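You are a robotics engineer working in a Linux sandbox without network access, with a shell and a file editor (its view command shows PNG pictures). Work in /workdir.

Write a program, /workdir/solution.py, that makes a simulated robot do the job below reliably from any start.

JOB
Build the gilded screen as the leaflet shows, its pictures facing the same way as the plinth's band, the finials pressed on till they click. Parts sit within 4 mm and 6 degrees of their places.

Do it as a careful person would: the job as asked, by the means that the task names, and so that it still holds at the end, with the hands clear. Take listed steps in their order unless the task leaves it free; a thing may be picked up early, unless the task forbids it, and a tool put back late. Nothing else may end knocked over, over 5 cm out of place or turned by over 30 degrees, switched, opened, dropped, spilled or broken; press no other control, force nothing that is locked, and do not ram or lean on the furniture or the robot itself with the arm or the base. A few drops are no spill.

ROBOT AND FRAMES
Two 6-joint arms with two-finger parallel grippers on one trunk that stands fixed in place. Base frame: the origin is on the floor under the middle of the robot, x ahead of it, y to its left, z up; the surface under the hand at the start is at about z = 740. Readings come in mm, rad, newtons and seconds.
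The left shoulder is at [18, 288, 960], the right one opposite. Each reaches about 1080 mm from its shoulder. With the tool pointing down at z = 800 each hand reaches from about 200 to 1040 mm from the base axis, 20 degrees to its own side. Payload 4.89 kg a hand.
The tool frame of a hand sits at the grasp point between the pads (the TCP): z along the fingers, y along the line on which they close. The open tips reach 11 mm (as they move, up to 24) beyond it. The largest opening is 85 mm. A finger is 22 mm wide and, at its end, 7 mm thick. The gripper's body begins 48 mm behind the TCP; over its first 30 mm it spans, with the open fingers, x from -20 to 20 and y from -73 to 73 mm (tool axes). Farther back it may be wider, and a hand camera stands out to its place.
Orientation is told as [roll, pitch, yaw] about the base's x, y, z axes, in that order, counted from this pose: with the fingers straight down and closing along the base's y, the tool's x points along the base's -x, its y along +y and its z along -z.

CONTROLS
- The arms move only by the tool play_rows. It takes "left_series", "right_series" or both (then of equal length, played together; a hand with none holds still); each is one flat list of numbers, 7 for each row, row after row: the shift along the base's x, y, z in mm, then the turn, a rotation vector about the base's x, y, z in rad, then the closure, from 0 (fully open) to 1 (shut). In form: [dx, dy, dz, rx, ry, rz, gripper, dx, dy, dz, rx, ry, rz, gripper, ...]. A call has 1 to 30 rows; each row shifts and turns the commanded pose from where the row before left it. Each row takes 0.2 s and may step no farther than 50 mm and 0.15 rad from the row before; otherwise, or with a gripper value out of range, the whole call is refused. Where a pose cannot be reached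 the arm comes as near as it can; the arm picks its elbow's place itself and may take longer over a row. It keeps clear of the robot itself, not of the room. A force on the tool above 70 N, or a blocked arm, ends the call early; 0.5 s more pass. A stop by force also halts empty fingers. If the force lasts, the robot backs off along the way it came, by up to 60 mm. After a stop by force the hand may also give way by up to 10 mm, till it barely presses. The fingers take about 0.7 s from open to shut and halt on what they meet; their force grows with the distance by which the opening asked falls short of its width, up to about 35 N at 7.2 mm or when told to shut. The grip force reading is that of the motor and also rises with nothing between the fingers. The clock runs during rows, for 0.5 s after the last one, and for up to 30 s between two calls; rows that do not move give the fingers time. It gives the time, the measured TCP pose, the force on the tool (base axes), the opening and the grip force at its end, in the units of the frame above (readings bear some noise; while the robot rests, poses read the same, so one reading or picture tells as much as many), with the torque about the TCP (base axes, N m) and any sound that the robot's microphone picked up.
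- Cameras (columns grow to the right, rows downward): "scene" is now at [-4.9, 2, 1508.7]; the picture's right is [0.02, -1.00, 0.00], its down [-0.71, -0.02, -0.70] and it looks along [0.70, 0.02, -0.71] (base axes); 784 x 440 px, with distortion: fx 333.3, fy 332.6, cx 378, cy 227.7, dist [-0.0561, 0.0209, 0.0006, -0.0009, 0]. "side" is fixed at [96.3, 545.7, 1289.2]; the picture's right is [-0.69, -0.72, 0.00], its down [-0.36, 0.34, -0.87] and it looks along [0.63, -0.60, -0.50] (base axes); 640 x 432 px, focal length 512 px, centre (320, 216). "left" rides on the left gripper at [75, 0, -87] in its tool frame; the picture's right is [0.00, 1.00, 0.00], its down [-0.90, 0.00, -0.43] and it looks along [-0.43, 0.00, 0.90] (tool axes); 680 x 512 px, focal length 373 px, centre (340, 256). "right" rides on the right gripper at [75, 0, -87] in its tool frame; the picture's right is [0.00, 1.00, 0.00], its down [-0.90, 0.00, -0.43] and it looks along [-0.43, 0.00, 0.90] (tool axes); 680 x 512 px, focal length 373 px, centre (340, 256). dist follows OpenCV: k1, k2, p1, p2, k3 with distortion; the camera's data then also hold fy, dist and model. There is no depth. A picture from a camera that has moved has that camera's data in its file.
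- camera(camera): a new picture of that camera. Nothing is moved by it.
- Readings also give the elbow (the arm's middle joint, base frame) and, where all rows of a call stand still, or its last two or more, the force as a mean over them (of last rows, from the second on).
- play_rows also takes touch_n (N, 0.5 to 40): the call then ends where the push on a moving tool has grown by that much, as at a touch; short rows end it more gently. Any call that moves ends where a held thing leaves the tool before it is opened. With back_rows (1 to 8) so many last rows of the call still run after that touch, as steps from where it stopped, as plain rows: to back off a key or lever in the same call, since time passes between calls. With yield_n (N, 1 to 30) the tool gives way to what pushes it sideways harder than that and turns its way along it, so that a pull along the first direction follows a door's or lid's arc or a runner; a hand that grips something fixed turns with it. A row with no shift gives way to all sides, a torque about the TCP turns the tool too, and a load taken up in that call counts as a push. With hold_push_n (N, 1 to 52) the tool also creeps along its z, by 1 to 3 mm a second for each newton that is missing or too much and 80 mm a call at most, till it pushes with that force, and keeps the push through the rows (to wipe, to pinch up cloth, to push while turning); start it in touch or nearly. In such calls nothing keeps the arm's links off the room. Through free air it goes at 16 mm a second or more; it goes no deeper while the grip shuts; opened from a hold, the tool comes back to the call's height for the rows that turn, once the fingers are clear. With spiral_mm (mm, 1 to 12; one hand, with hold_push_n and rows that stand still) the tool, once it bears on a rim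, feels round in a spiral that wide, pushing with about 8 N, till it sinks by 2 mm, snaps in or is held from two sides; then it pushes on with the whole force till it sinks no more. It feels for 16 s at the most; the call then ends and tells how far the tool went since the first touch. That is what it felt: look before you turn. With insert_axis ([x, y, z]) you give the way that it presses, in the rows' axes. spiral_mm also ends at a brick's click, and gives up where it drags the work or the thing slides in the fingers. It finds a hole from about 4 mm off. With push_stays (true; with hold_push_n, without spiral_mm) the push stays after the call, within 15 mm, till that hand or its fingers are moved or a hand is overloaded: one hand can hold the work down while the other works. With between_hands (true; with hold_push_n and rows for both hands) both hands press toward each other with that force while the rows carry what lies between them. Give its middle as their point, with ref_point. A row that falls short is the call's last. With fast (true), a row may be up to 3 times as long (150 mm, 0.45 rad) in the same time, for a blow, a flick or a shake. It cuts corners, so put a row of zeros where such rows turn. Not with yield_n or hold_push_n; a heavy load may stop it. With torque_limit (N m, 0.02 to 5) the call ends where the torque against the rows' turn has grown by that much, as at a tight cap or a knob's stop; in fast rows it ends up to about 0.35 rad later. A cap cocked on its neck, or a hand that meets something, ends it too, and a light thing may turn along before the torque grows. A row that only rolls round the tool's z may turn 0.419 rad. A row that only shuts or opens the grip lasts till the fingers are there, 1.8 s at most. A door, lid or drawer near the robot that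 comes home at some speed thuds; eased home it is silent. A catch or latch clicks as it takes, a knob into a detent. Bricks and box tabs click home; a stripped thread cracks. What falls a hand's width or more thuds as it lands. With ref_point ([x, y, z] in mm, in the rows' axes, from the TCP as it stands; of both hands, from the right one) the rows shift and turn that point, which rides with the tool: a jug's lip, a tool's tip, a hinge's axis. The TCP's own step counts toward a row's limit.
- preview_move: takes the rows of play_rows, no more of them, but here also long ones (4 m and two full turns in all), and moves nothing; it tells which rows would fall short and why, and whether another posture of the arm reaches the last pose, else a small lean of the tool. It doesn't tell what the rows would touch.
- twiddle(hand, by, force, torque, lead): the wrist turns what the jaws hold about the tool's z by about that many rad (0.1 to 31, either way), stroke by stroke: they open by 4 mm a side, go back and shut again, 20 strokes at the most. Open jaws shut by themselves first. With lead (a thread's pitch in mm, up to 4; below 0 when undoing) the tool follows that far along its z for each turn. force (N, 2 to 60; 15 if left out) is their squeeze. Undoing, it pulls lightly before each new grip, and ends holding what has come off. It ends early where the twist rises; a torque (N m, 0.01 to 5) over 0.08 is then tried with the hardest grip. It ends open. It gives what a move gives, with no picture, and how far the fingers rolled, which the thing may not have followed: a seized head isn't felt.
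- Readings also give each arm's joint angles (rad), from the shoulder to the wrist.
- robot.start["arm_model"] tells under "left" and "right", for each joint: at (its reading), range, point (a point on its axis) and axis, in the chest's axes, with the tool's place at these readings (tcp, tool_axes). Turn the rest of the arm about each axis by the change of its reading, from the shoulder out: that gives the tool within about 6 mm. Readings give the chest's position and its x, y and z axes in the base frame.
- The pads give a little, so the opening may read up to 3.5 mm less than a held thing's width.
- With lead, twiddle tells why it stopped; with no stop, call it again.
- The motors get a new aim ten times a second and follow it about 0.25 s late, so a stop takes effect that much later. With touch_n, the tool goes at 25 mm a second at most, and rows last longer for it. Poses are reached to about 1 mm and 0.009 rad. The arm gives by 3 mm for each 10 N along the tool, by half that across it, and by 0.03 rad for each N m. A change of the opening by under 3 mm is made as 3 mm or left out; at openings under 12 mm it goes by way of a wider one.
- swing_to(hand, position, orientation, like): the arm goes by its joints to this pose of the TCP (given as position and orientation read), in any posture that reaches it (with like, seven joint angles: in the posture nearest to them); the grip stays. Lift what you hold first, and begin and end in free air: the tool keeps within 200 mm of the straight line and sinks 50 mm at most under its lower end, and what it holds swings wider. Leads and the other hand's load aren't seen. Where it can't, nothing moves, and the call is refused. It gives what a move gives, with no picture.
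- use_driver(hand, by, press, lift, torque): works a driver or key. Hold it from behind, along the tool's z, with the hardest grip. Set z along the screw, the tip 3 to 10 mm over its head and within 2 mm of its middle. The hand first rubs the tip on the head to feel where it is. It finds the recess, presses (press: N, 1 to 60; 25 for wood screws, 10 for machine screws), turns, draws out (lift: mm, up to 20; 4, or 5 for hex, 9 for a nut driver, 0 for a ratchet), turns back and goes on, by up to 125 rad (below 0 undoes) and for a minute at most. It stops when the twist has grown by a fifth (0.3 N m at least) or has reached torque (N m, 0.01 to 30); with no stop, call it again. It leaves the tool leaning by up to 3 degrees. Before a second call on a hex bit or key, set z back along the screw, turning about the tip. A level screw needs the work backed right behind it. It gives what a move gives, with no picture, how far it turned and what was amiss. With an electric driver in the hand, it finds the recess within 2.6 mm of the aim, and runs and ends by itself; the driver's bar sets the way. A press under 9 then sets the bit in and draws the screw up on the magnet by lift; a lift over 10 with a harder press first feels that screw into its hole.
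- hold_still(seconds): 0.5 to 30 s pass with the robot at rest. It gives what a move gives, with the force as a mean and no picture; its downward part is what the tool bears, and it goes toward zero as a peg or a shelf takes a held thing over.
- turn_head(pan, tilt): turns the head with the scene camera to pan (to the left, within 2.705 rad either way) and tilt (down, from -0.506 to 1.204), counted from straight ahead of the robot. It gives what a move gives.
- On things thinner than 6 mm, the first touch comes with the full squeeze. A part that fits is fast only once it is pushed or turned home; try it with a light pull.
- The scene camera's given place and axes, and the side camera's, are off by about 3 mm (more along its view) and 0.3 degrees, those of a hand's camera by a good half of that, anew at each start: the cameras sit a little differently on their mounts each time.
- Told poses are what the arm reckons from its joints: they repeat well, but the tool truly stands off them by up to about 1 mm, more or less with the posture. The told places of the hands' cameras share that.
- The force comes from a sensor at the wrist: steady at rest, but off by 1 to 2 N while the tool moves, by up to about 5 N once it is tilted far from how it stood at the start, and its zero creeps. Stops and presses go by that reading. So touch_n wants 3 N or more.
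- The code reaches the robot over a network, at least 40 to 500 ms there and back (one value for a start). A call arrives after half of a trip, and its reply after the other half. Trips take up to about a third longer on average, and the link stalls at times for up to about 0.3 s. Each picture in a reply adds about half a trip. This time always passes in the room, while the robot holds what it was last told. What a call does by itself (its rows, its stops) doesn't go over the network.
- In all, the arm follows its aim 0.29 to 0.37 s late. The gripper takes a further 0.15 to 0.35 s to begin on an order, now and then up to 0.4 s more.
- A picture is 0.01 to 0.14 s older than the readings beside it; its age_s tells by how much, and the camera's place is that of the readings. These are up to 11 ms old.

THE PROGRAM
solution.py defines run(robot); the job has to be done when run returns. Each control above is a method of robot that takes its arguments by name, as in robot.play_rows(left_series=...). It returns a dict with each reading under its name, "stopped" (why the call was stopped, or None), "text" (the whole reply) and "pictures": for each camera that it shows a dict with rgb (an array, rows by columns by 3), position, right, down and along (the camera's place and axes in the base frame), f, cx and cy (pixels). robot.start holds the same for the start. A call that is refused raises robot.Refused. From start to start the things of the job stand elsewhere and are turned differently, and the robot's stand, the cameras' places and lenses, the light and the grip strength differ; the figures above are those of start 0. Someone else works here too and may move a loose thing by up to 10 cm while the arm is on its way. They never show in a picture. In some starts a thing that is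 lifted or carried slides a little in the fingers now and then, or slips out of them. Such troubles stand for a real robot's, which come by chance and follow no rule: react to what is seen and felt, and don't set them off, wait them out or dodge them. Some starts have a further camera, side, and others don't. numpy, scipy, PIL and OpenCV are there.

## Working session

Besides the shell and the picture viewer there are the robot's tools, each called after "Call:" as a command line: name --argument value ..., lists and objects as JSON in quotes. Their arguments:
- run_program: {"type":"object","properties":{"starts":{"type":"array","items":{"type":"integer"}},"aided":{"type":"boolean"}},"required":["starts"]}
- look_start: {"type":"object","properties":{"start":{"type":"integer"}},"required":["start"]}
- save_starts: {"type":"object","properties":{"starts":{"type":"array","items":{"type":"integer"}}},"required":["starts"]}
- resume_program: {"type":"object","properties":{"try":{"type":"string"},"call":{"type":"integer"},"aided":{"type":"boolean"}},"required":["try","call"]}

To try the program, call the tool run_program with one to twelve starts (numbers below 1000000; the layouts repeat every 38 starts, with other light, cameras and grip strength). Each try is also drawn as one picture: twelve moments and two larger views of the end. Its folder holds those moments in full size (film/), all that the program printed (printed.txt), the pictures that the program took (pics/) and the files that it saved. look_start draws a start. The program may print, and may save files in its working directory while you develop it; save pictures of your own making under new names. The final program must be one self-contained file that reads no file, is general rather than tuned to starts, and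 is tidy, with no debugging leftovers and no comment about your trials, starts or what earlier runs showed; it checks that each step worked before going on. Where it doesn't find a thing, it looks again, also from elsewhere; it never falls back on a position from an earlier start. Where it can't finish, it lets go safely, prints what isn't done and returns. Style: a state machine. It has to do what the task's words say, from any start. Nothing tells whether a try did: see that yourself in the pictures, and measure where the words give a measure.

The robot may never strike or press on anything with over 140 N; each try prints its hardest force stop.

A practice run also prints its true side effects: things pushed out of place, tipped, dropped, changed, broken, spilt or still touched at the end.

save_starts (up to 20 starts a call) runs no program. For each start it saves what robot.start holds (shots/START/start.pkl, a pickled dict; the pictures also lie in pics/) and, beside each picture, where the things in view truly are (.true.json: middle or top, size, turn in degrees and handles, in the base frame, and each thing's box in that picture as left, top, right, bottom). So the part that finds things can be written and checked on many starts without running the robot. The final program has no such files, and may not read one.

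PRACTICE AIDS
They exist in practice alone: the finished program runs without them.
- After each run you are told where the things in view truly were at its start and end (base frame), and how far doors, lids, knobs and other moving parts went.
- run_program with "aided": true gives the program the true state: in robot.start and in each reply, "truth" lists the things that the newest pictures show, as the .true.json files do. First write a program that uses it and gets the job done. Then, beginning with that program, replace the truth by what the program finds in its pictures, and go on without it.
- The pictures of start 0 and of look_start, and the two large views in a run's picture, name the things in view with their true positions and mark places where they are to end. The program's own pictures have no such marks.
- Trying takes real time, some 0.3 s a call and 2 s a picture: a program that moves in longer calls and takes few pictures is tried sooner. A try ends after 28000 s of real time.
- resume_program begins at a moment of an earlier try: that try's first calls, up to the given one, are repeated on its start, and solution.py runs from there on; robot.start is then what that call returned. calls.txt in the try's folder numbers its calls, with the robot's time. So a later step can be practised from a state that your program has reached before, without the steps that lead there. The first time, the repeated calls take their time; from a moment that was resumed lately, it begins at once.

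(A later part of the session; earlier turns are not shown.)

```bash
cd /workdir; cat src/j_job.py
```

```text
# ------------------------------------------------------------------ the job

class State(enum.Enum):
    PREPARE = 'calibrate the hand cameras and clear the view'
    LOCATE = 'find the jig from afar'
    SURVEY = 'look over the whole table'
    SEARCH = 'look round for a part that is not where it was'
    CHOOSE = 'pick the next slot, its part and the grasp'
    APPROACH = 'come near the part and see where it lies'
    GRASP = 'take the part and lift it'
    HAND_OVER = 'pass the part to the other hand'
    REPLAN = 'plan anew for the part as it is held'
    CARRY = 'bring the part over its slot'
    ALIGN = 'line the part up by sight'
    PROBE = 'feel for the mouth of the slot'
    INSERT = 'lower the part by touch'
    SNAP = 'push the finial on till it clicks'
    RELEASE = 'let go and draw back'
    CHECK = 'see whether the part sits'
    INSPECT = 'take a closer look at a part that does not seem to sit'
    PRESS = 'press the part home with a finger tip'
    REVIEW = 'see whether the finials and the crest are still on'
    RECOVER = 'get clear after a trouble'
    SET_DOWN = 'lay the part down on a free spot'
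    FINISH = 'take the hands away'
    DONE = 'done'


MOST_TROUBLES = 14
MOST_SURVEYS = 4
MOST_PRESSES = 2
# How far above its seat a part may be seen and still count as home.
HOME = 3.5
HEAD_TURNS = ((0, 0.79), (0.35, 0.7), (-0.35, 0.7), (0, 0.55))
# Where a part is tried, in turn, round the place that it was aimed at; sight is least sure along x.
PROBES = sorted(lattice((X, 2, 1), (Y, 1, 1)), key=lambda offset: norm(offset * (1, 2.1, 1)))


class Job:
    """The state machine: each state is a method that returns the next state."""

    def __init__(self, robot):
        self.link = Link(robot)
        self.hands = [Hand(side, self.link) for side in ('left', 'right')]
        self.hands[0].other, self.hands[1].other = self.hands[::-1]
        self.scene = None
        self.plan = None
        self.seat = None
        self.lost_at = self.doubted = self.suspects = None
        self.finished = {}
        self.surveys = self.troubles = self.presses = 0

    def run(self, state=State.PREPARE):
        while state is not State.DONE:
            try:
                state = getattr(self, state.name.lower())()
            except (Trouble, ValueError) as trouble:
                print(f'While trying to {state.value}: {trouble}.')
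                self.troubles += 1
                if state is State.FINISH:
                    break
                state = State.FINISH if self.troubles > MOST_TROUBLES + 3 else State.RECOVER
        steps = self.scene.steps if self.scene else leaflet_steps()
        left = [slot.kind.name for step in steps for slot in step if slot not in self.finished]
        print('Not done, or not seen in place: ' + ', '.join(left) + '.' if left else 'The screen is built.')

    @property
    def hand(self):
        """The hand that holds the part of the plan, or is to take it."""
        return self.plan.legs[0].hand

    def park(self, *hands):
        for hand in hands:
            if apart(hand.tool, hand.home) > 20:
                hand.travel(hand.home, self.scene.obstacles())

    # Finding things

    def overview(self):
        return View(self.link.call('camera', camera='scene')['pictures']['scene'])

    def look_from(self, targets):
        """Takes a picture of each (point, direction of sight, distance) with the hand that does it best."""
        scene, shots, tours = self.scene, [], {hand: [] for hand in self.hands}
        obstacles = scene.obstacles() + placed(scene.jig, [UNSEEN_POSTS] if scene.missing(POST) else [])
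        for target, sight, distance in targets:
            def askew(eye):
                return 4 * angle_between(unit(target - eye), sight)

            offers = [(cost + norm(hand.arm.base - target) / 500 + farther / 100, tool, hand)
                      for hand in self.hands for farther in (0, 25)
                      for cost, tool in itertools.islice(
                          hand.viewpoints(target, distance + farther, obstacles, askew, hand.home), 1)]
            if offers:
                _, tool, hand = min(offers, key=lambda offer: offer[0])
                tours[hand].append(tool)
        self.park(*self.hands)
        for hand, tools in tours.items():
            while tools:
                tools.sort(key=lambda tool: apart(tool, hand.tool))
                if hand.visit([(0, tools.pop(0))], obstacles):
                    shots.append((hand, hand.look()))
            hand.travel(hand.home, obstacles)
        if not shots:
            raise Trouble('no hand gets to where it could see')
        return shots

    def prepare(self):
        for hand in self.hands:
            hand.calibrate()
            hand.goes(hand.home, [UNSEEN])
        return State.LOCATE

    def locate(self):
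        for pan, tilt in HEAD_TURNS:
            self.link.call('turn_head', pan=pan, tilt=tilt)
            view = self.overview()
            jig, quality = find_plinth(view)
            if quality > 0.35:
                self.scene = self.scene or Scene(jig)
                self.scene.jig = jig
                self.scene.find_leaflet([view])
                return State.SURVEY
        raise Trouble('the plinth is nowhere to be seen')

    def survey(self):
        scene, turn = self.scene, heading(0.9 * self.surveys * (-1) ** self.surveys)
        self.surveys += 1
        shots = self.look_from([(apply(scene.jig, (x, y, BOARD_TOP)), np.sin(lean) * turn - np.cos(lean) * Z, 300)
                                for x, lean in ((-140, 0.37), (-10, 0.6), (100, 0.15))
                                for y in (-350, -180, -10, 150, 300, 440)])
        views = [view for _, view in shots]
        if not scene.find_jig(views):
            return State.LOCATE if self.surveys < MOST_SURVEYS else State.FINISH
        for hand in self.hands:
            own = [view for owner, view in shots if owner is hand]
            hand.neutral = scene.board_tint(own, hand.neutral)
            for view in own:
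                view.neutral = hand.neutral
        scene.find_leaflet(views + [self.overview()])
        scene.take_stock(views, scene.ground(), thorough=self.surveys > 1 or bool(scene.built()))
        return State.SURVEY if self.surveys < 2 and any(map(scene.missing, KINDS)) else State.CHOOSE

    def search(self):
        middle = apply(inverse(self.scene.jig), self.lost_at) * (1, 1, 0) + BOARD_TOP * Z
        shots = self.look_from([(apply(self.scene.jig, middle + 50 * heading(turn)),
                                 unit(-0.5 * heading(turn) - Z), 280) for turn in np.pi / 4 + np.arange(4) * QUARTER])
        self.scene.take_stock([view for _, view in shots], self.scene.ground(middle, (170, 170)))
        return State.SURVEY if any(map(self.scene.missing, KINDS)) and not self.surveys else State.CHOOSE

    def lose(self, place):
        """Notes that the part of the plan has to be found again, about at this place."""
        print(f'Looking for the {self.plan.part.kind.name} again.')
        if self.plan.part in self.scene.parts:
            self.scene.parts.remove(self.plan.part)
        self.lost_at, self.plan = place, None
        self.troubles += 1
        return State.SEARCH

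    # Taking a part

    def choose(self):
        scene, self.plan, self.presses = self.scene, None, 0
        if self.doubted:
            # A part that was let go in its slot and has turned up nowhere else must be there.
            self.doubted.filled, self.doubted = scene.missing(self.doubted.kind) > 0, None
        slots = scene.next_slots()
        if self.troubles > MOST_TROUBLES:
            return State.FINISH
        if not slots:
            return State.REVIEW
        parts = [part for part in scene.parts if part.kind in [slot.kind for slot in slots]]
        middle = np.mean([part.centre for part in parts] or [0 * X], 0)
        slots.sort(key=lambda slot: -norm(apply(scene.jig, slot.joint) - middle))
        for squeeze in (0, SQUEEZE):
            self.plan = best_plan([[Planner(self.hands, scene, part, slot, squeeze)
                                    for part in parts if part.kind is slot.kind] for slot in slots])
            if self.plan:
                return State.APPROACH
        return State.SURVEY if self.surveys < MOST_SURVEYS else State.FINISH

    def approach(self):
        scene, hand, part, legs = self.scene, self.hand, self.plan.part, self.plan.legs
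        grasp, planned, views = legs[0].grasp, part.pose, []
        hand.tried.append(part.pose @ grasp.tool)
        self.park(hand.other)
        for close in (False, True):
            standoff = back(part.pose @ grasp.tool, STANDOFF)
            if close:
                hand.travel(standoff, scene.obstacles(), legs[0].opening)
            elif not hand.visit(self.side_views(part, standoff), scene.obstacles()):
                continue
            views.append(hand.look())
            if not scene.follow(part, views, 1.2 if len(views) > 1 else 3, 1.2):
                return self.lose(part.centre)
            if part.kind.moved(planned, part.pose) > 3:
                cost, leg = Planner(self.hands, scene, part, self.plan.slot, legs[0].squeeze).take(hand, grasp)
                if cost == np.inf:
                    self.troubles += 1
                    return State.CHOOSE
                legs[0] = leg
        hand.asked = legs[0].opening
        return State.GRASP

    def side_views(self, part, standoff):
        """Poses from which the hand sees a part from another side than at its standoff."""
        marks, in_way = apply(part.pose, part.kind.shape.points[::10]), self.scene.solids(part)
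        own, face = unit(part.centre - apply(standoff, CAMERA)), part.pose[:3, 0]

        def cost(eye):
            sight = unit(part.centre - eye)
            return (4 * hidden(eye, marks, in_way).mean() + 3 * max(sight @ own - 0.5, 0) + 2 * (sight[2] + 0.75) ** 2
                    - 0.5 * sight[0] - (sight @ face if part.holder or part.kind.motif else 0))

        return self.hand.viewpoints(part.centre, 150 + 0.8 * part.kind.radius, self.scene.obstacles(), cost, standoff)

    def grasp(self):
        hand, part, grasp = self.hand, self.plan.part, self.plan.legs[0].grasp
        hand.seize(part, grasp)
        self.scene.parts.remove(part)
        if part.caught:
            # Drawn out askew, it would take the posts along.
            upright = about(part.pose, part.kind.sole.mean(0), part.kind.righting(part.pose))
            hand.feel(upright @ grasp.tool, 8, step=2)
        hand.move(raised(hand.tool, 40), step=8)
        return self.onward()

    def onward(self):
        if self.plan.twin is None:
            return State.SET_DOWN
        return State.HAND_OVER if len(self.plan.legs) > 1 else State.CARRY

    def has_slid(self):
        """Whether the part lies so differently in the fingers that the plan may not hold."""
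        return self.plan.part.kind.moved(inverse(self.plan.legs[0].grasp.tool), self.hand.grip) > 7

    def hand_over(self):
        giver, leg, part = self.hand, self.plan.legs[1], self.plan.part
        taker, kind, obstacles = leg.hand, part.kind, self.scene.obstacles()
        self.park(taker)
        giver.travel(leg.meeting @ inverse(giver.grip), obstacles)
        taker.travel(back(leg.meeting @ leg.grasp.tool, CLEAR), obstacles, leg.opening)
        views = [taker.look(), giver.look()]
        held, quality = fit_held(kind, giver.tool @ giver.grip, views, [], giver.tool)
        if quality < 0.4:
            raise Trouble(f'the {kind.name} is not to be seen in the fingers')
        part.pose = giver.regrip(held)
        if self.has_slid():
            return State.REPLAN
        taker.seize(part, leg.grasp)
        self.plan.legs.pop(0)
        giver.let_go()
        self.park(giver)
        return self.onward()

    def replan(self):
        plan = Planner(self.hands, self.scene, self.plan.part, self.plan.slot).from_hand(self.hand)
        if plan is None:
            return State.SET_DOWN
        self.plan = plan
        return self.onward()

    # Setting a part in

    def tool_at(self, height):
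        """The pose of the tool that holds the part so far above its seat."""
        return raised(self.seat @ self.plan.twin, height) @ inverse(self.hand.grip)

    def carry(self):
        slot = self.plan.slot
        self.seat = self.scene.jig @ slot.seat
        above = self.tool_at(slot.kind.stroke + HOVER + SLIDE)
        self.hand.travel(shifted(above, -slot.kind.peek * self.seat[:3, 0]), self.scene.obstacles())
        self.post_watcher(self.hand, self.tool_at(self.plan.sink))
        return State.ALIGN

    def post_watcher(self, hand, low):
        """Brings the idle hand's camera to where it sees the joint, clear of the hand on its way down to low."""
        scene, slot = self.scene, self.plan.slot
        joint = apply(scene.jig, slot.joint)
        swept = hand.body() + hand.boxes(low, WIDEST) + hand.boxes(back(low, CLEAR), WIDEST)
        in_way = gripper_boxes(hand.tool, hand.opening) + scene.solids(slot)
        held = corners(placed(raised(self.seat, slot.kind.stroke + HOVER), slot.kind.shape.hull))
        marks = np.vstack([held[held[:, 2] < joint[2] + 60], joint + lattice((X, 12, 12), (Y, 12, 12)) + Z])
        own = unit(joint - apply(hand.tool, CAMERA))

        def cost(eye):
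            sight = unit(joint - eye)
            return (4 * hidden(eye, marks, in_way).mean() + 2 * (sight @ own) ** 2 + 1.5 * sight[1] ** 2
                    + 2 * (sight[2] + 0.5) ** 2)

        places = hand.other.viewpoints(joint + 5 * Z, max(200, 1.9 * slot.kind.radius), scene.obstacles() + swept,
                                       cost, hand.other.home)
        if not hand.other.visit(places, scene.obstacles()):
            self.park(hand.other)

    def views_of_slot(self):
        joint = apply(self.scene.jig, self.plan.slot.joint)
        return [hand.look() for hand in (self.hand, self.hand.other) if norm(hand.tool[:3, 3] - joint) < 300]

    def align(self):
        hand, slot = self.hand, self.plan.slot
        kind = slot.kind
        for _ in range(6):
            views = self.views_of_slot()
            held, self.seat, quality = self.scene.measure(views, slot, hand.tool @ hand.grip, hand.tool)
            if quality < 0.4:
                raise Trouble(f'the {kind.name} is not to be seen in the fingers')
            held = hand.regrip(right_way_up(kind, held, views, self.scene.solids()))
            if self.has_slid():
                return State.REPLAN
            goal = self.tool_at(kind.stroke + 4)
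            miss = np.linalg.norm(apply(goal @ hand.grip, kind.sole) - apply(held, kind.sole), axis=1).max()
            if hand.tool[2, 3] > goal[2, 3] + HOVER:
                hand.move(self.tool_at(kind.stroke + HOVER + SLIDE), step=8)
            hand.aim(goal)
            if miss < 2.5:
                return State.PROBE
        raise Trouble(f'the {kind.name} could not be lined up')

    def probe(self):
        hand, above = self.hand, self.hand.tool
        self.link.heard.clear()
        for offset in PROBES:
            if offset.any():
                hand.move(shifted(above, offset), step=1)
            if hand.feel(raised(hand.tool, -10), 5, step=1) < 1.5:
                self.seat = shifted(self.seat, offset)
                return State.INSERT
            hand.move(raised(hand.tool, above[2, 3] - hand.tool[2, 3]), step=2)
        raise Trouble(f'the {self.plan.slot.kind.name} did not go in')

    def insert(self):
        hand, kind, sink = self.hand, self.plan.slot.kind, self.plan.sink
        if kind.stroke > sink + 20:
            hand.feel(self.tool_at(sink + 5), 8)
        low = self.tool_at(sink)[2, 3]
        hand.feel(raised(hand.tool, low - hand.tool[2, 3] - (0 if sink else 5)), 5, step=1)
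        if hand.tool[2, 3] > low + (6 if kind is FINIAL else 4.5):
            raise Trouble(f'the {kind.name} stuck on its way down')
        return State.SNAP if kind is FINIAL else State.RELEASE

    def snap(self):
        for force in (20, 30):
            if not self.link.clicked():
                self.hand.feel(raised(self.hand.tool, -14), force, step=1)
        return State.RELEASE

    def release(self):
        self.plan.slot.filled = True
        slid = max(self.tool_at(self.plan.sink)[2, 3] - self.hand.tool[2, 3], 0)
        self.hand.let_go(self.plan.legs[0].grasp.width, slid + (5 if self.plan.slot.kind is FINIAL else 2))
        return State.CHECK

    def height_over_seat(self, plan, views):
        """How far above its seat the views show a part; None if they don't show it in line with the seat."""
        scene, slot, twin = self.scene, plan.slot, plan.twin
        kind, self.seat = slot.kind, scene.jig @ slot.seat
        found, self.seat, quality = scene.measure(views, slot, self.seat @ twin)
        offset = apply(found, kind.centre) - apply(self.seat @ twin, kind.centre)
        if (quality < 0.35 or paint_share(kind, found, views, scene.solids(slot)) < 0.45 or offset[2] < -5
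                or norm(offset[:2]) > 4 or angle_between(found[:3, 2], Z) > np.radians(6)):
            return None
        plan.part.pose = found
        return offset[2]

    def sits(self, height):
        """Whether a part seen at this height is home; a finial has to have clicked or to have been pressed."""
        if height is None or height > HOME:
            return False
        return self.plan.slot.kind is not FINIAL or self.link.clicked() or self.presses > 0

    def accept(self):
        self.finished[self.plan.slot], self.troubles, self.surveys = self.plan, 0, 0
        for hand in self.hands:
            hand.tried, hand.by_touch = [], False
        return State.CHOOSE

    def check(self):
        views = self.views_of_slot()
        return self.accept() if views and self.sits(self.height_over_seat(self.plan, views)) else State.INSPECT

    def inspect(self):
        slot, part = self.plan.slot, self.plan.part
        middle = apply(self.seat, slot.kind.centre)
        shots = self.look_from([(middle, unit(X + aside * Y - 0.6 * Z), 200 + slot.kind.radius)
                                for aside in (-0.5, 0.5)])
        views = [view for _, view in shots]
        height = self.height_over_seat(self.plan, views)
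        if self.sits(height):
            return self.accept()
        if height is None and not self.scene.find_caught(part, slot, self.plan.twin, views):
            slot.filled, self.doubted = False, slot
            return self.lose(middle)
        deep = corners(part.hull)[:, 2].max() < apply(self.scene.jig, slot.joint)[2]
        if self.presses < MOST_PRESSES and (height is not None or deep):
            return State.PRESS
        print(f'The {slot.kind.name} does not sit; taking it again.')
        slot.filled, part.holder, part.caught = False, [], True
        self.scene.parts.append(part)
        self.troubles += 1
        return State.CHOOSE

    def press(self):
        scene, slot, part = self.scene, self.plan.slot, self.plan.part
        self.presses += 1
        top = apply(part.pose, part.kind.centre)
        top[2] = corners(part.hull)[:, 2].max()
        depth = min(part.pose[2, 3] - self.seat[2, 3], 25)
        hand, tool = pressing_pose(self.hands, top, depth, scene.obstacles(slot))
        self.plan.legs[0].hand = hand
        hand.travel(raised(tool, STANDOFF), scene.obstacles() + part.hull, 0)
        self.post_watcher(hand, raised(tool, -depth))
        hand.feel(raised(tool, -depth - 5), 8, step=2)
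        for force in (25, 40) if part.kind is FINIAL else (14,):
            if not self.link.clicked():
                hand.feel(raised(hand.tool, -18), force, step=1)
        hand.move(raised(tool, STANDOFF), step=8)
        hand.spread(WIDEST, scene.obstacles() + part.hull)
        return State.CHECK

    def review(self):
        if self.suspects is None:
            plans = [plan for slot, plan in self.finished.items() if slot.kind in (FINIAL, CREST)]
            self.suspects = [plan for plan in plans if plan.slot.kind is FINIAL and self.link.popped]
            shots = self.look_from([(apply(self.scene.jig, (0, y, 140)), unit(X - 0.5 * Z), 270) for y in (-50, 50)])
            for plan in plans:
                height = self.height_over_seat(plan, [copy.copy(view) for _, view in shots])
                if plan not in self.suspects and (height is None or height > HOME):
                    self.suspects.append(plan)
        if not self.suspects:
            return State.FINISH
        self.plan = self.finished.pop(self.suspects.pop().slot)
        self.seat = self.scene.jig @ self.plan.slot.seat
        self.link.heard.clear()
        return State.INSPECT

    # Troubles

    def recover(self):
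        if self.scene is None:
            return State.LOCATE if self.troubles < 3 else State.DONE
        if self.plan is None:
            return State.CHOOSE
        hand, slot, part = self.hand, self.plan.slot, self.plan.part
        if not hand.other.part and hand.other.asked == 0:
            hand.other.let_go(WIDEST)
        if part in self.scene.parts:
            if gaps(placed(hand.tool, finger_boxes(hand.opening)), part.hull).min() < 15:
                hand.let_go(self.plan.legs[0].opening - RELEASE)
            return State.CHOOSE
        self.seat = self.scene.jig @ slot.seat
        held = hand.tool @ hand.grip
        near = self.plan.twin is not None and norm((apply(held, part.kind.centre) - self.seat[:3, 3])[:2]) < 25
        if not hand.part:
            if hand.asked == 0 and hand.opening > 4 and not slot.filled:
                # The part has slid through the fingers and hangs by a thinner end.
                self.park(hand.other)
                self.lower(hand)
            hand.let_go(hand.opening if slot.filled else self.plan.legs[0].grasp.width)
            slot.filled = near or slot.filled
            return State.CHECK if slot.filled else self.lose(held[:3, 3])
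        if near:
            hand.move(raised(hand.tool, max(self.tool_at(slot.kind.stroke + HOVER)[2, 3] - hand.tool[2, 3], 0)), step=5)
        return State.SET_DOWN if self.troubles % 3 == 0 or self.troubles > MOST_TROUBLES else State.REPLAN

    def lower(self, hand):
        """Goes straight down till what the hand holds stands on something."""
        hand.feel(raised(hand.tool, self.scene.jig[2, 3] + TABLE_TOP - hand.tool[2, 3]), 4, step=2)

    def set_down(self):
        hand, part = self.hand, self.plan.part
        tool = resting_pose(hand, self.scene)
        self.park(hand.other)
        hand.travel(raised(tool, 15 + SLIDE), self.scene.obstacles())
        hand.feel(raised(tool, -12), 4, step=2)
        place = apply(hand.tool @ hand.grip, part.kind.centre)
        hand.let_go()
        return self.lose(place)

    def finish(self):
        for hand in self.hands:
            if hand.part:
                self.lower(hand)
                hand.let_go()
        self.park(*self.hands)
        return State.DONE


def run(robot):
    Job(robot).run()
```

```bash
cd /workdir; cat src/g_scene.py
```

```text
# ------------------------------------------------------------------ finding things

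def find_plinth(view):
    """Where a picture from afar most likely shows the plinth, and how well it matches there."""
    cells = np.array([650, 0, 740 - TABLE_TOP]) + lattice((X, 350, 5), (Y, 500, 5))
    cells = cells[view.sees(cells)]
    view.neutral = (0.08, 0.08, np.median(view.tint[..., 2]) + 0.2)
    share = np.mean([view.shows('dark', cells + shift) for shift in lattice((X, 25, 25), (Y, 25, 25))], 0)
    guesses = []
    for tile in tiles(cells[share > 0.4], 120):
        frames = [pose(tile.mean(0), yaw * Z) for yaw in np.arange(-1.56, 1.57, 0.06)]
        guesses.append(scan(PLINTH, frames, tile - tile.mean(0), [view], 3)[0][1])
    fits = [refine(PLINTH, guess, [view], [8, 8, 1, 1e-3, 1e-3, 0.05]) for guess in guesses]
    return max(fits, key=lambda fit: fit[1], default=(None, 0))


def inward(points, support):
    """How far points lie within the outline of an upright box, seen from above."""
    middle, half = support
    return (half - np.abs(points - middle[:3, 3]))[..., :2].min(-1)


def tiles(points, size):
    """The points, sorted into squares."""
    _, labels = np.unique(np.floor(points[:, :2] / size), axis=0, return_inverse=True)
    return [points[labels.ravel() == label] for label in range(labels.max(initial=-1) + 1)]


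def best_views(views, shape, frame, solids, most):
    """The views that show the most of a shape."""
    points = apply(frame, np.vstack([corners(shape.hull), shape.hull[0][0][:3, 3]]))
    middle = points.mean(0)
    worth = [view.sees(points, solids).mean() ** 2 / norm(middle - view.eye) for view in views]
    return [views[i] for i in np.argsort(worth)[::-1][:most] if worth[i] > 0.2 * max(worth)]


def well_shown(part, views, solids):
    """Whether one of the views shows the greater half of a part."""
    points = apply(part.pose, part.kind.shape.points)
    return any(view.sees(points, solids).mean() > 0.5 for view in views)


def paint_share(kind, frame, views, solids, unseen=1):
    """The share of a part's painted faces that the views show in the right paint, if they show any."""
    right = seen = 0
    for view, (paint, points, normal) in itertools.product(views, kind.paints):
        points = apply(frame, points)
        keep = view.sees(points, solids)
        if normal is not None:
            keep &= unit(view.eye - points) @ (frame[:3, :3] @ normal) > 0.2
        if keep.any():
            right, seen = right + view.shows(paint, points[keep]).sum(), seen + keep.sum()
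    return right / seen if seen else unseen


def motif_share(kind, frame, views, solids):
    """How far the views agree that a panel's motif lies as this pose has it, and not upside down."""
    right = seen = 0
    marks = [apply(about(frame, kind.centre, turn * frame[:3, 0]), kind.motif) for turn in (0, np.pi)]
    for view in views:
        plain, covered, bare = (sample(view.tint, view.project(points))[view.sees(points, solids)]
                                for points in [apply(frame, kind.paints[0][1])] + marks)
        if len(plain) > 5 and unit(frame[:3, 3] - view.eye) @ frame[:3, 0] > 0.3:
            covered, bare = (np.linalg.norm(tints - np.median(plain, 0), axis=1) > 0.25 for tints in (covered, bare))
            right, seen = right + covered.sum() + (~bare).sum(), seen + len(covered) + len(bare)
    return right / (seen + 4)


def right_way_up(kind, frame, views, solids):
    """The pose of a part; that of a picture panel is turned round if the views clearly show it so."""
    if not kind.motif:
        return frame
    turns = [about(frame @ side, kind.centre, quarters * QUARTER * frame[:3, 0])
             for side in (UPRIGHT, HALF_TURN) for quarters in range(4)]
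    shares = [motif_share(kind, turned, views, solids) for turned in turns]
    return turns[np.argmax(shares)] if max(shares) > max(shares[0] + 0.25, 0.65) else frame


def convincing(kind, quality, paint):
    """Whether edges and paint together show a part; a small one matches by chance more easily."""
    return paint > 0.15 and quality > 0.32 + 3 / kind.radius + 0.45 * max(0.7 - paint, 0)


def close_in(kind, shape, frame, views, solids, sigma, axes, steps):
    """Scans for a part round a pose with ever finer steps, up to twice sigma along and about the axes."""
    extent = 2 * np.array(sigma, float)
    levers, axes = kind.levers(frame, axes), axes[:3, :3].T
    for step in steps:
        shifts = lattice(*((axis, most, step) for axis, most in zip(axes, extent)))
        turns = [0 * X] + [side * size * axis for axis, lever, most in zip(axes, levers, extent[3:])
                           for size in np.arange(1, most * lever / step + 0.3) * step / lever for side in (-1, 1)]
        frames = [about(frame, kind.centre, turn) for turn in turns]
        found = scan(shape, frames, shifts, views, 0.6 * step, solids, pull=0.003)
        frame = max(found, key=lambda entry: entry[0] - 0.05 * norm(turn_between(frame, entry[1])))[1]
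        extent = np.minimum(extent, np.r_[[1.2 * step] * 3, 2.2 * step / levers])
    return frame


def polish(kind, shape, frame, views, solids, sigma, axes=UPRIGHT):
    """The best fit of a part within about twice sigma of a pose, and the share of its edges that match."""
    centre = apply(frame, kind.centre)
    step = 2.2 * np.mean([norm(view.eye - centre) / view.focal[0] for view in views])
    starts = [frame] + [close_in(kind, shape, frame, views, solids, sigma, axes, steps)
                        for steps in ((step, step), (2 * step, 1.5 * step, step))]
    fits = [refine(shape, start, views, sigma, solids, axes, kind.centre) for start in starts]
    return max(fits, key=lambda fit: fit[1] - 0.4 * norm(turn_between(frame, fit[0])[:2]))


def best_polish(kind, frame, views, solids, sigmas, axes):
    """Fits a part within narrower and wider bounds; a fit farther off has to match better."""
    fits = [polish(kind, kind.shape, frame, views, solids, sigma, axes) for sigma in sigmas]
    return max(fits, key=lambda fit: fit[1] - min(0.01 * kind.moved(frame, fit[0]), 0.08))


def fit_held(kind, frame, views, solids, tool):
    """Fits a part between the pads of a tool; one that matches poorly may have slid or swung far."""
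    near, quality = best_polish(kind, frame, views, solids, [kind.slack(1), kind.slack(3)], tool)
    if quality < 0.55:
        pads = apply(inverse(frame), tool[:3, 3])
        frames = [about(frame, pads, turn * tool[:3, 1]) for turn in np.arange(-0.6, 0.6, 2 / kind.radius)]
        rough = scan(kind.shape, frames, lattice((tool[:3, 0], 30, 2), (tool[:3, 2], 30, 2)), views, 1.5, solids)
        far, match = polish(kind, kind.shape, rough[0][1], views, solids, kind.slack(1), tool)
        if match > quality + 0.15:
            return far, match
    return near, quality


def fit_resting(part, views, solids, level, upright, may_lean=True):
    """Fits a part that rests somewhere; it is taken to lean only if that matches clearly better."""
    kind, shape, frame = part.kind, part.shape, part.pose
    sigma, tilt = kind.sigma(frame, level, upright), kind.righting(frame)
    flat, quality = frame, -1
    if norm(tilt) < (0.5 if kind is FINIAL else 0.2):
        flat, quality = polish(kind, shape, about(frame, kind.centre, tilt), views, solids,
                               sigma * (1, 1, 1, 0.03, 0.03, 1))
    if may_lean:
        leaning, match = polish(kind, shape, frame, views, solids, sigma)
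        if match > quality + 0.08:
            return kind.unrolled(leaning), match
    return kind.unrolled(flat), quality


def triangulate(rivals, views, solids, reach):
    """The rival that the last view shows best, and the views shifted by the few mm by which they miss it."""
    frame, _ = max((fit_resting(rival, views[-1:], solids, reach, 3) for rival in rivals), key=lambda fit: fit[1])
    part = Part(rivals[0].kind, frame, rivals[0].holder)
    frames = [fit_resting(part, [view], solids, 4, 4)[0] for view in views[:-1]] + [frame]
    centres = [apply(frame, part.kind.centre) for frame in frames]
    sights = [unit(centre - view.eye) for centre, view in zip(centres, views)]
    across = [np.eye(3) - np.outer(sight, sight) for sight in sights]
    depth = (sum(sights[-1] @ flat @ (centre - centres[-1]) for flat, centre in zip(across, centres))
             / (sights[-1] @ sum(across) @ sights[-1] + 0.02))
    part, views = Part(part.kind, shifted(frames[-1], depth * sights[-1]), part.holder), list(map(copy.copy, views))
    for view, flat, centre in zip(views, across, centres):
        miss = flat @ (part.centre - centre)
        if norm(miss) < 6:
            view.camera = shifted(view.camera, miss)
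    return part, views


def fit_each(part, views, solids, level, upright):
    """Fits a resting part; returns how well the worst view matches, and the pose as the last view has it."""
    frame, _ = fit_resting(part, views, solids, level, upright)
    frames, matches = zip(*(refine(part.shape, frame, [view], [0.7] * 3 + [1e-3] * 3, solids, reaches=(3, 2, 1.5))
                            for view in views))
    return min(matches), frames[-1]


def lies_farther_along(shape, frame, view, solids):
    """Whether a view shows a long part better elsewhere along its length, where its long edges match alike."""
    rival = scan(shape, [frame], lattice((frame[:3, 1], 110, 1)), [view], 0.8, solids)[0][1]
    here, there = (refine(shape, start, [view], [1] * 3 + [1e-3] * 3, solids)[1] for start in (frame, rival))
    return apart(frame, rival) > 5 and there > here + 0.1


class Body:
    """A shape at a pose in a joint fit; sigma bounds how it may move about its pivot."""

    def __init__(self, shape, frame, blockers, sigma, pivot=None):
        self.shape, self.frame, self.blockers, self.sigma = shape, frame, blockers, sigma
        self.pivot = frame if pivot is None else pivot

    def moved(self, change):
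        return self.pivot @ nudge(change) @ inverse(self.pivot) @ self.frame


def lock_on(view, bodies):
    """Shifts a camera across its view till the bodies' outlines lie on the picture's edges.

    Tells whether the picture shows enough of them for that; if not, the camera stays.
    A far shift has to match clearly better than a near one.
    """
    right, down = view.camera[:3, :2].T
    shifts, total = lattice((right, 27, 0.75), (down, 27, 0.75)), 0
    for body in bodies:
        points, normals = view.outline(body.shape, body.frame, body.blockers)
        total = total + view.score(apply(body.frame, points), normals, shifts, 0.6)
    total = total * np.interp(np.linalg.norm(shifts, axis=1), (9, 13), (1, 0.75))
    best = shifts[total.argmax()]
    locked = total.max() > total[np.linalg.norm(shifts - best, axis=1) > 3].max() + 15
    if locked:
        view.camera = shifted(view.camera, -best)
    return locked


def fit_together(views, bodies):
    """Fits cameras and bodies to each other; returns the bodies' poses and how well each matches."""
    count = len(bodies)
    terms = [(view, body.shape, in_sight(view.eye, body.frame[:3, 3], body.shape.reach, body.blockers),
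              lambda change, b=b, v=v: inverse(views[v].camera @ nudge(change[6 * (count + v):][:6]))
              @ bodies[b].moved(change[6 * b:][:6]))
             for b, body in enumerate(bodies) for v, view in enumerate(views)]
    sigma = [body.sigma for body in bodies] + [view.doubt for view in views]
    change, matches = adjust(terms, np.ravel(sigma), (3, 3, 2, 2, 1.5, 1.5))
    change, matches = change.reshape(-1, 6), matches.reshape(count, -1, 2).sum(1)
    for view, step in zip(views, change[count:]):
        view.camera = view.camera @ nudge(step)
    return [body.moved(step) for body, step in zip(bodies, change)], matches[:, 0] / (matches[:, 1] + 5)


class Part:
    """A loose part: where it was last seen, in what holder, how well it matched, and whether a slot has caught it."""

    def __init__(self, kind, frame, holder=(), quality=0.0):
        self.kind, self.pose, self.holder, self.quality = kind, frame, list(holder), quality
        self.caught = False

    @property
    def shape(self):
        return self.kind.shape.within(self.holder)

    @property
    def hull(self):
        return placed(self.pose, self.kind.shape.hull)

    @property
    def centre(self):
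        return apply(self.pose, self.kind.centre)

    def read_motif(self, views, solids):
        """Turns the part as its picture shows; one that stands turned is in no holder."""
        frame = right_way_up(self.kind, self.pose, views, solids)
        if frame is not self.pose:
            self.pose, self.holder = frame, []
            self.pose, self.quality = fit_resting(self, views, solids, 2, 2)


class Scene:
    """The jig with its slots, holders and leaflet, and the loose parts that are not in a hand."""

    def __init__(self, jig):
        self.jig, self.seen_from = jig, UPRIGHT
        self.steps = leaflet_steps()
        self.holders = []
        self.leaflet = placed(jig, [box((0, 110), (-330, 330), (0, 320), pose((135, 0, TABLE_TOP), 0.4 * Y))])
        self.parts = []

    def built(self, *kinds):
        """The filled slots, of these kinds or of all."""
        return [slot for step in self.steps for slot in step if slot.filled and (slot.kind in kinds or not kinds)]

    def next_slots(self):
        """The empty slots of the first step that is not complete."""
        empty = ([slot for slot in step if not slot.filled] for step in self.steps)
        return next(filter(None, empty), [])

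    def solids(self, *without, holders=True):
        """Boxes round all that stands on the board or the table, except for some parts or slots."""
        return (placed(self.jig, PLINTH.cores) + (self.holders if holders else [])
                + [solid for part in self.parts if part not in without for solid in part.hull]
                + [solid for slot in self.built() if slot not in without
                   for solid in placed(self.jig @ slot.seat, slot.kind.shape.hull)])

    def obstacles(self, *without):
        return self.solids(*without) + placed(self.jig, [BOARD, TABLE] + CLUTTER) + self.leaflet

    def ground(self, middle=(-40, 40, 0), reach=(260, 520)):
        """Points on which a part may rest: on the table, the board or the plinth."""
        flat = np.array(middle) * (1, 1, 0) + lattice((X, reach[0], 3), (Y, reach[1], 3))
        layers, free = [], np.ones(len(flat), bool)
        for height, support in ((0, PLINTH.hull[0]), (BOARD_TOP, BOARD), (TABLE_TOP, TABLE)):
            layers.append(flat[free & (inward(flat, support) > -3)] + height * Z)
            free &= inward(flat, support) < 3
        points = apply(self.jig, np.vstack(layers))
        return points[distance_to(points + 20 * Z, self.leaflet) > -3]

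    def heights(self, part):
        """How high the points of a part lie over the table, the board or the plinth."""
        points = apply(inverse(self.jig) @ part.pose, part.kind.shape.points)
        floor = np.full(len(points), TABLE_TOP)
        for height, support in ((BOARD_TOP, BOARD), (0, PLINTH.hull[0])):
            floor[inward(points, support) > 2] = height
        return points[:, 2] - floor

    def sunk(self, part):
        """How deep a part seems to reach into the table, the board or the plinth."""
        points = apply(inverse(self.jig) @ part.pose, part.kind.shape.points)
        return -distance_to(points, [TABLE, BOARD, PLINTH.hull[0]]).min()

    def settled(self, part):
        """The part's pose, cleared of the few mm by which it seems to float above or sink into its support."""
        heights = [height for height in self.heights(part) if abs(height) < 4]
        return part.pose if part.holder else raised(part.pose, -min(heights, default=0))

    def free_spots(self):
        """Places on the board in front of the plinth, the freest first."""
        points = apply(self.jig, spots((-110, 0, BOARD_TOP), (X, 20, 20), (Y, 320, 40)))
        freedom = np.minimum(distance_to(points, self.solids()), 70) - 0.02 * np.abs(points[:, 1])
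        return points[np.argsort(-freedom)]

    def find_jig(self, views):
        """Fits the plinth to pictures from nearby; tells whether they show it."""
        frames = [self.jig @ spin(Z, yaw) for yaw in np.arange(-4, 5) * 0.02]
        solids = self.solids()[len(PLINTH.cores):]
        frame = scan(PLINTH, frames, lattice((X, 24, 2), (Y, 24, 2)), views, 1.6, solids)[0][1]
        frame, quality = refine(PLINTH, frame, views, [3, 3, 3, 1e-4, 1e-4, 0.02], solids)
        if quality > 0.3:
            self.move_jig(frame)
            self.seen_from = UPRIGHT
        return quality > 0.3

    def move_jig(self, frame):
        """Notes the jig's pose; where the board has been pushed, what rests on it has gone along."""
        if apart(self.jig, frame) > 6:
            way = frame @ inverse(self.jig)
            for part in self.parts:
                if inward(apply(inverse(self.jig), part.centre), BOARD) > 0:
                    part.pose = way @ part.pose
            self.holders = placed(way, self.holders)
        self.jig = frame

    def board_tint(self, views, default):
        """The colour in which these views show the bare board."""
        board = apply(self.jig, spots((-110, 0, BOARD_TOP), (X, 40, 10), (Y, 380, 10)))
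        tints = [tint for view in views for tint in sample(view.tint, view.project(board))[view.sees(board)]]
        return np.median(tints, 0) if len(tints) > 50 else default

    def find_leaflet(self, views):
        frames = [self.jig @ pose((170, 0, TABLE_TOP + 7), yaw * Z) @ spin(Y, lean)
                  for yaw in np.arange(-5, 6) * 0.04 for lean in (0.42, 0.5, 0.58)]
        shifts = lattice((self.jig[:3, 0], 50, 5), (self.jig[:3, 1], 140, 4))
        frame = scan(LEAFLET, frames, shifts, views, 5, self.solids())[0][1]
        frame, quality = refine(LEAFLET, frame, views, [10, 10, 5, 0.01, 0.1, 0.05], reaches=(8, 6, 4, 3, 2))
        if quality > 0.35:
            self.leaflet = placed(frame, LEAFLET.hull)

    def keys(self, kind, rest, ground):
        """Where the telling point of a resting part may be; a fallen part may reach out over the board's edge."""
        local = apply(inverse(self.jig), ground)
        if rest.holder:
            ground = ground[abs(local[:, 2] - BOARD_TOP) < 1]
        elif rest.fallen:
            ledge = (local[:, 2] < BOARD_TOP - 1) & (inward(local, BOARD) > -1.3 * kind.radius)
            ground = np.vstack([ground, ground[ledge] + (BOARD_TOP - TABLE_TOP) * Z])
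        return ground + rest.key_height * Z

    def guesses(self, kind, rest, views, ground):
        """Rough poses wherever the views show the telling paint, the likeliest first."""
        solids = self.solids(holders=not rest.holder) + self.leaflet
        points = self.keys(kind, rest, ground)
        votes = np.array([view.shows(rest.paint, points) & view.sees(points) for view in views])
        points, votes = points[votes.any(0)], votes[:, votes.any(0)]
        seen = np.array([view.sees(points, solids) for view in views])
        points = points[(votes & seen).sum(0) > 0.35 * seen.sum(0)]
        shape = kind.shape.within(rest.holder)
        reach = np.hypot(*apply(rest.frame, corners(shape.hull))[:, :2].T).max()
        yaws = np.linspace(-np.pi, np.pi, int(reach * 0.8) + 1, endpoint=False)
        if rest.holder:
            # The holders stand square to the plinth.
            yaws = turn_between(UPRIGHT, self.jig)[2] + np.arange(2 if kind.two_faced else 4) * QUARTER
        found = []
        for tile in tiles(points, 45):
            if len(tile) > 2:
                middle = tile.mean(0)
                frames = [pose(middle, yaw * Z) @ rest.frame for yaw in yaws]
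                near = best_views(views, shape, frames[0], solids, 3)
                best = scan(shape, frames, tile - middle, near, 2.5, solids, 100)[:8]
                found += itertools.islice(((score, frame) for score, frame in best if score > 0.45
                                           and paint_share(kind, frame, near, solids, unseen=rest.fallen) >= 0.5), 2)
        return [frame for _, frame in sorted(found, key=lambda guess: -guess[0])]

    def missing(self, kind):
        return kind.count - len(self.built(kind)) - sum(part.kind is kind for part in self.parts)

    def search(self, kind, rests, views, ground):
        """Adds the missing parts of a kind, as far as the views show them resting in one of these ways."""
        wanted, fits = self.missing(kind), []
        for rest in rests:
            solids, tried = self.solids(holders=not rest.holder), []
            for frame in self.guesses(kind, rest, views, ground):
                if len(tried) > 3 + 3 * wanted:
                    break
                part, near = Part(kind, frame, rest.holder), best_views(views, kind.shape, frame, solids, 4)
                if (well_shown(part, near, solids if rest.fallen else []) and gaps(part.hull[:1], solids).min() > -8
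                        and sum(norm(part.centre - other) < 12 for other in tried) < 2):
                    tried.append(part.centre)
                    part.pose, part.quality = fit_resting(part, near, solids, 2.5, 2, may_lean=not rest.holder)
                    part.read_motif(near, solids)
                    paint = paint_share(kind, part.pose, near, solids, unseen=rest.fallen)
                    if (paint > 0.45 and convincing(kind, part.quality - rest.doubt, paint)
                            and self.sunk(part) < (5 if rest.fallen else 12)):
                        rough = scan(part.shape, [part.pose], lattice(), near, 2, solids)[0][0]
                        fits.append((part.quality + rough + 0.5 * paint - rest.doubt, part))
        for _, part in sorted(fits, key=lambda fit: -fit[0]):
            if self.missing(kind) and gaps(part.hull[:1], self.solids(holders=not part.holder)).min() > -3.5:
                self.parts.append(part)
                for holder in placed(part.pose, part.holder):
                    self.holders = [old for old in self.holders if gaps([old], [holder])[0] > -8] + [holder]

    def take_stock(self, views, ground, thorough=True):
        """Forgets parts that have gone; looks for the missing ones as they usually rest, if thorough also as fallen."""
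        for part in list(self.parts):
            near = best_views(views, part.kind.shape, part.pose, self.solids(part), 3)
            if (len(near) > 1 and np.linalg.norm(ground - part.centre, axis=1).min() < part.kind.radius + 30
                    and not self.follow(part, near[::-1], 1.5, 1)):
                self.parts.remove(part)
        for kind in KINDS * 2:
            if self.missing(kind):
                self.search(kind, [rest for rest in kind.rests if thorough or not rest.fallen], views, ground)

    def follow(self, part, views, level, upright):
        """Fits a loose part anew, as the last view has it; tells whether each view shows it there."""
        kind = part.kind
        solids = [solid for solid in self.solids(part) if distance_to(part.centre[None], [solid])[0] > 0]
        rivals = [Part(kind, frame, part.holder) for frame in kind.lookalikes(part.pose)]
        fits = [fit_each(rival, views, solids, level, upright) for rival in rivals]
        if max(quality for quality, _ in fits) < 0.55:
            fits.append(fit_each(*triangulate(rivals, views, solids, 2 + 2 * level), solids, 1.2, 1.2))
        fits = [(quality, paint_share(kind, frame, views, solids), frame) for quality, frame in fits]
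        part.quality, paint, frame = max(fits, key=lambda fit: fit[0] + 0.5 * fit[1])
        built = [solid for slot in self.built(kind) for solid in placed(self.jig @ slot.seat, kind.shape.hull)]
        if (not convincing(kind, part.quality + 0.04, paint) or distance_to(apply(frame, [kind.centre]), built) < 0
                or kind is BEAM and lies_farther_along(kind.shape, frame, views[-1], solids)):
            return False
        part.pose = frame
        part.read_motif(views, solids)
        return True

    def find_caught(self, part, slot, twin, views):
        """Looks for a part that is caught askew on its way into a slot; tells whether the views show it."""
        kind, seat, solids = part.kind, self.jig @ slot.seat @ twin, self.solids(slot)
        levers, shifts, fits = kind.levers(seat, seat), lattice((X, 12, 2), (Y, 6, 2), (Z, 8, 2)), []
        turns = lattice(*((axis, min(0.4, 16 / lever), 3 / lever) for axis, lever in zip((X, Y), levers)))
        for height in np.arange(10, kind.stroke + 12, 16):
            frames = [about(raised(seat, height), kind.centre, turn) for turn in turns]
            frame = scan(kind.shape, frames, shifts, views, 1.5, solids)[0][1]
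            frame, quality = polish(kind, kind.shape, frame, views, solids, kind.sigma(frame, 2, 2))
            paint = paint_share(kind, frame, views, solids, unseen=0)
            if paint > 0.6 and convincing(kind, quality - 0.1, paint):
                fits.append((quality, frame))
        _, part.pose = max(fits, key=lambda fit: fit[0], default=(0, seat))
        return kind.moved(seat, part.pose) > 8

    def measure(self, views, slot, frame, tool=None):
        """Fits the cameras, the screen's frame and one part near its slot together.

        The part is in the fingers if the pose of a tool is given. All is then taken to be where the
        first view shows it; where that one doesn't show the screen, it goes by what its camera last
        saw. Returns the part's pose, the pose that its anchors leave for it, and the share of its
        edges that match.
        """
        kind, told = slot.kind, views[0].camera
        others = [other for other in self.built(POST, BEAM) if other is not slot]
        hull, solids = placed(frame, kind.shape.hull), self.solids(slot)
        bodies = [Body(PLINTH, self.jig, solids[len(PLINTH.cores):] + hull, [1e-4] * 6)]
        bodies += [Body(other.kind.shape, self.jig @ other.seat, self.solids(slot, other) + hull,
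                        [0.5, 0.5, 0.2, 0.003, 0.003, 2 / other.kind.shape.hull[0][1][1] ** 2]) for other in others]
        for view in views[1:]:
            before = view.eye
            if not lock_on(view, bodies):
                views = views[:1]
            elif norm(view.eye - before) > 7:
                views[0].camera, self.seen_from = shifted(told, view.eye - before), UPRIGHT
        if lock_on(views[0], bodies):
            self.seen_from = told
        elif apart(told, self.seen_from) < 100:
            views[0].doubt = 0.15 * views[0].doubt
        fit_together(views, bodies)
        if tool is None:
            sigmas, axes = [[0.3, 0.3, rise, 0.01, 0.01, 0.01] for rise in (1.5, kind.stroke / 2)], UPRIGHT
            frame, _ = best_polish(kind, frame, views, solids, sigmas, axes)
        else:
            sigmas, axes = [kind.slack(1)], tool
            frame, _ = fit_held(kind, views[0].camera @ inverse(told) @ frame, views, solids, tool)
        bodies.append(Body(kind.shape, frame, solids, sigmas[0], pose(apply(frame, kind.centre), axes[:3, :3])))
        frames, quality = fit_together(views, bodies)
        joint = apply(self.jig, slot.joint)
        offsets = [apply(frames[1 + others.index(other)] @ inverse(self.jig @ other.seat), joint) - joint
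                   for other in slot.anchors]
        seat = shifted(self.jig @ slot.seat, np.mean(offsets or [0 * X], 0) * (1, 1, 0))
        drift = told @ inverse(views[0].camera)
        level = pose(apply(drift, joint), turn_between(UPRIGHT, drift) * Z) @ pose(-joint)
        self.move_jig(raised(level @ self.jig, -level[2, 3]))
        for view in views:
            view.camera = level @ view.camera
        return level @ frames[-1], level @ seat, quality[-1]
```

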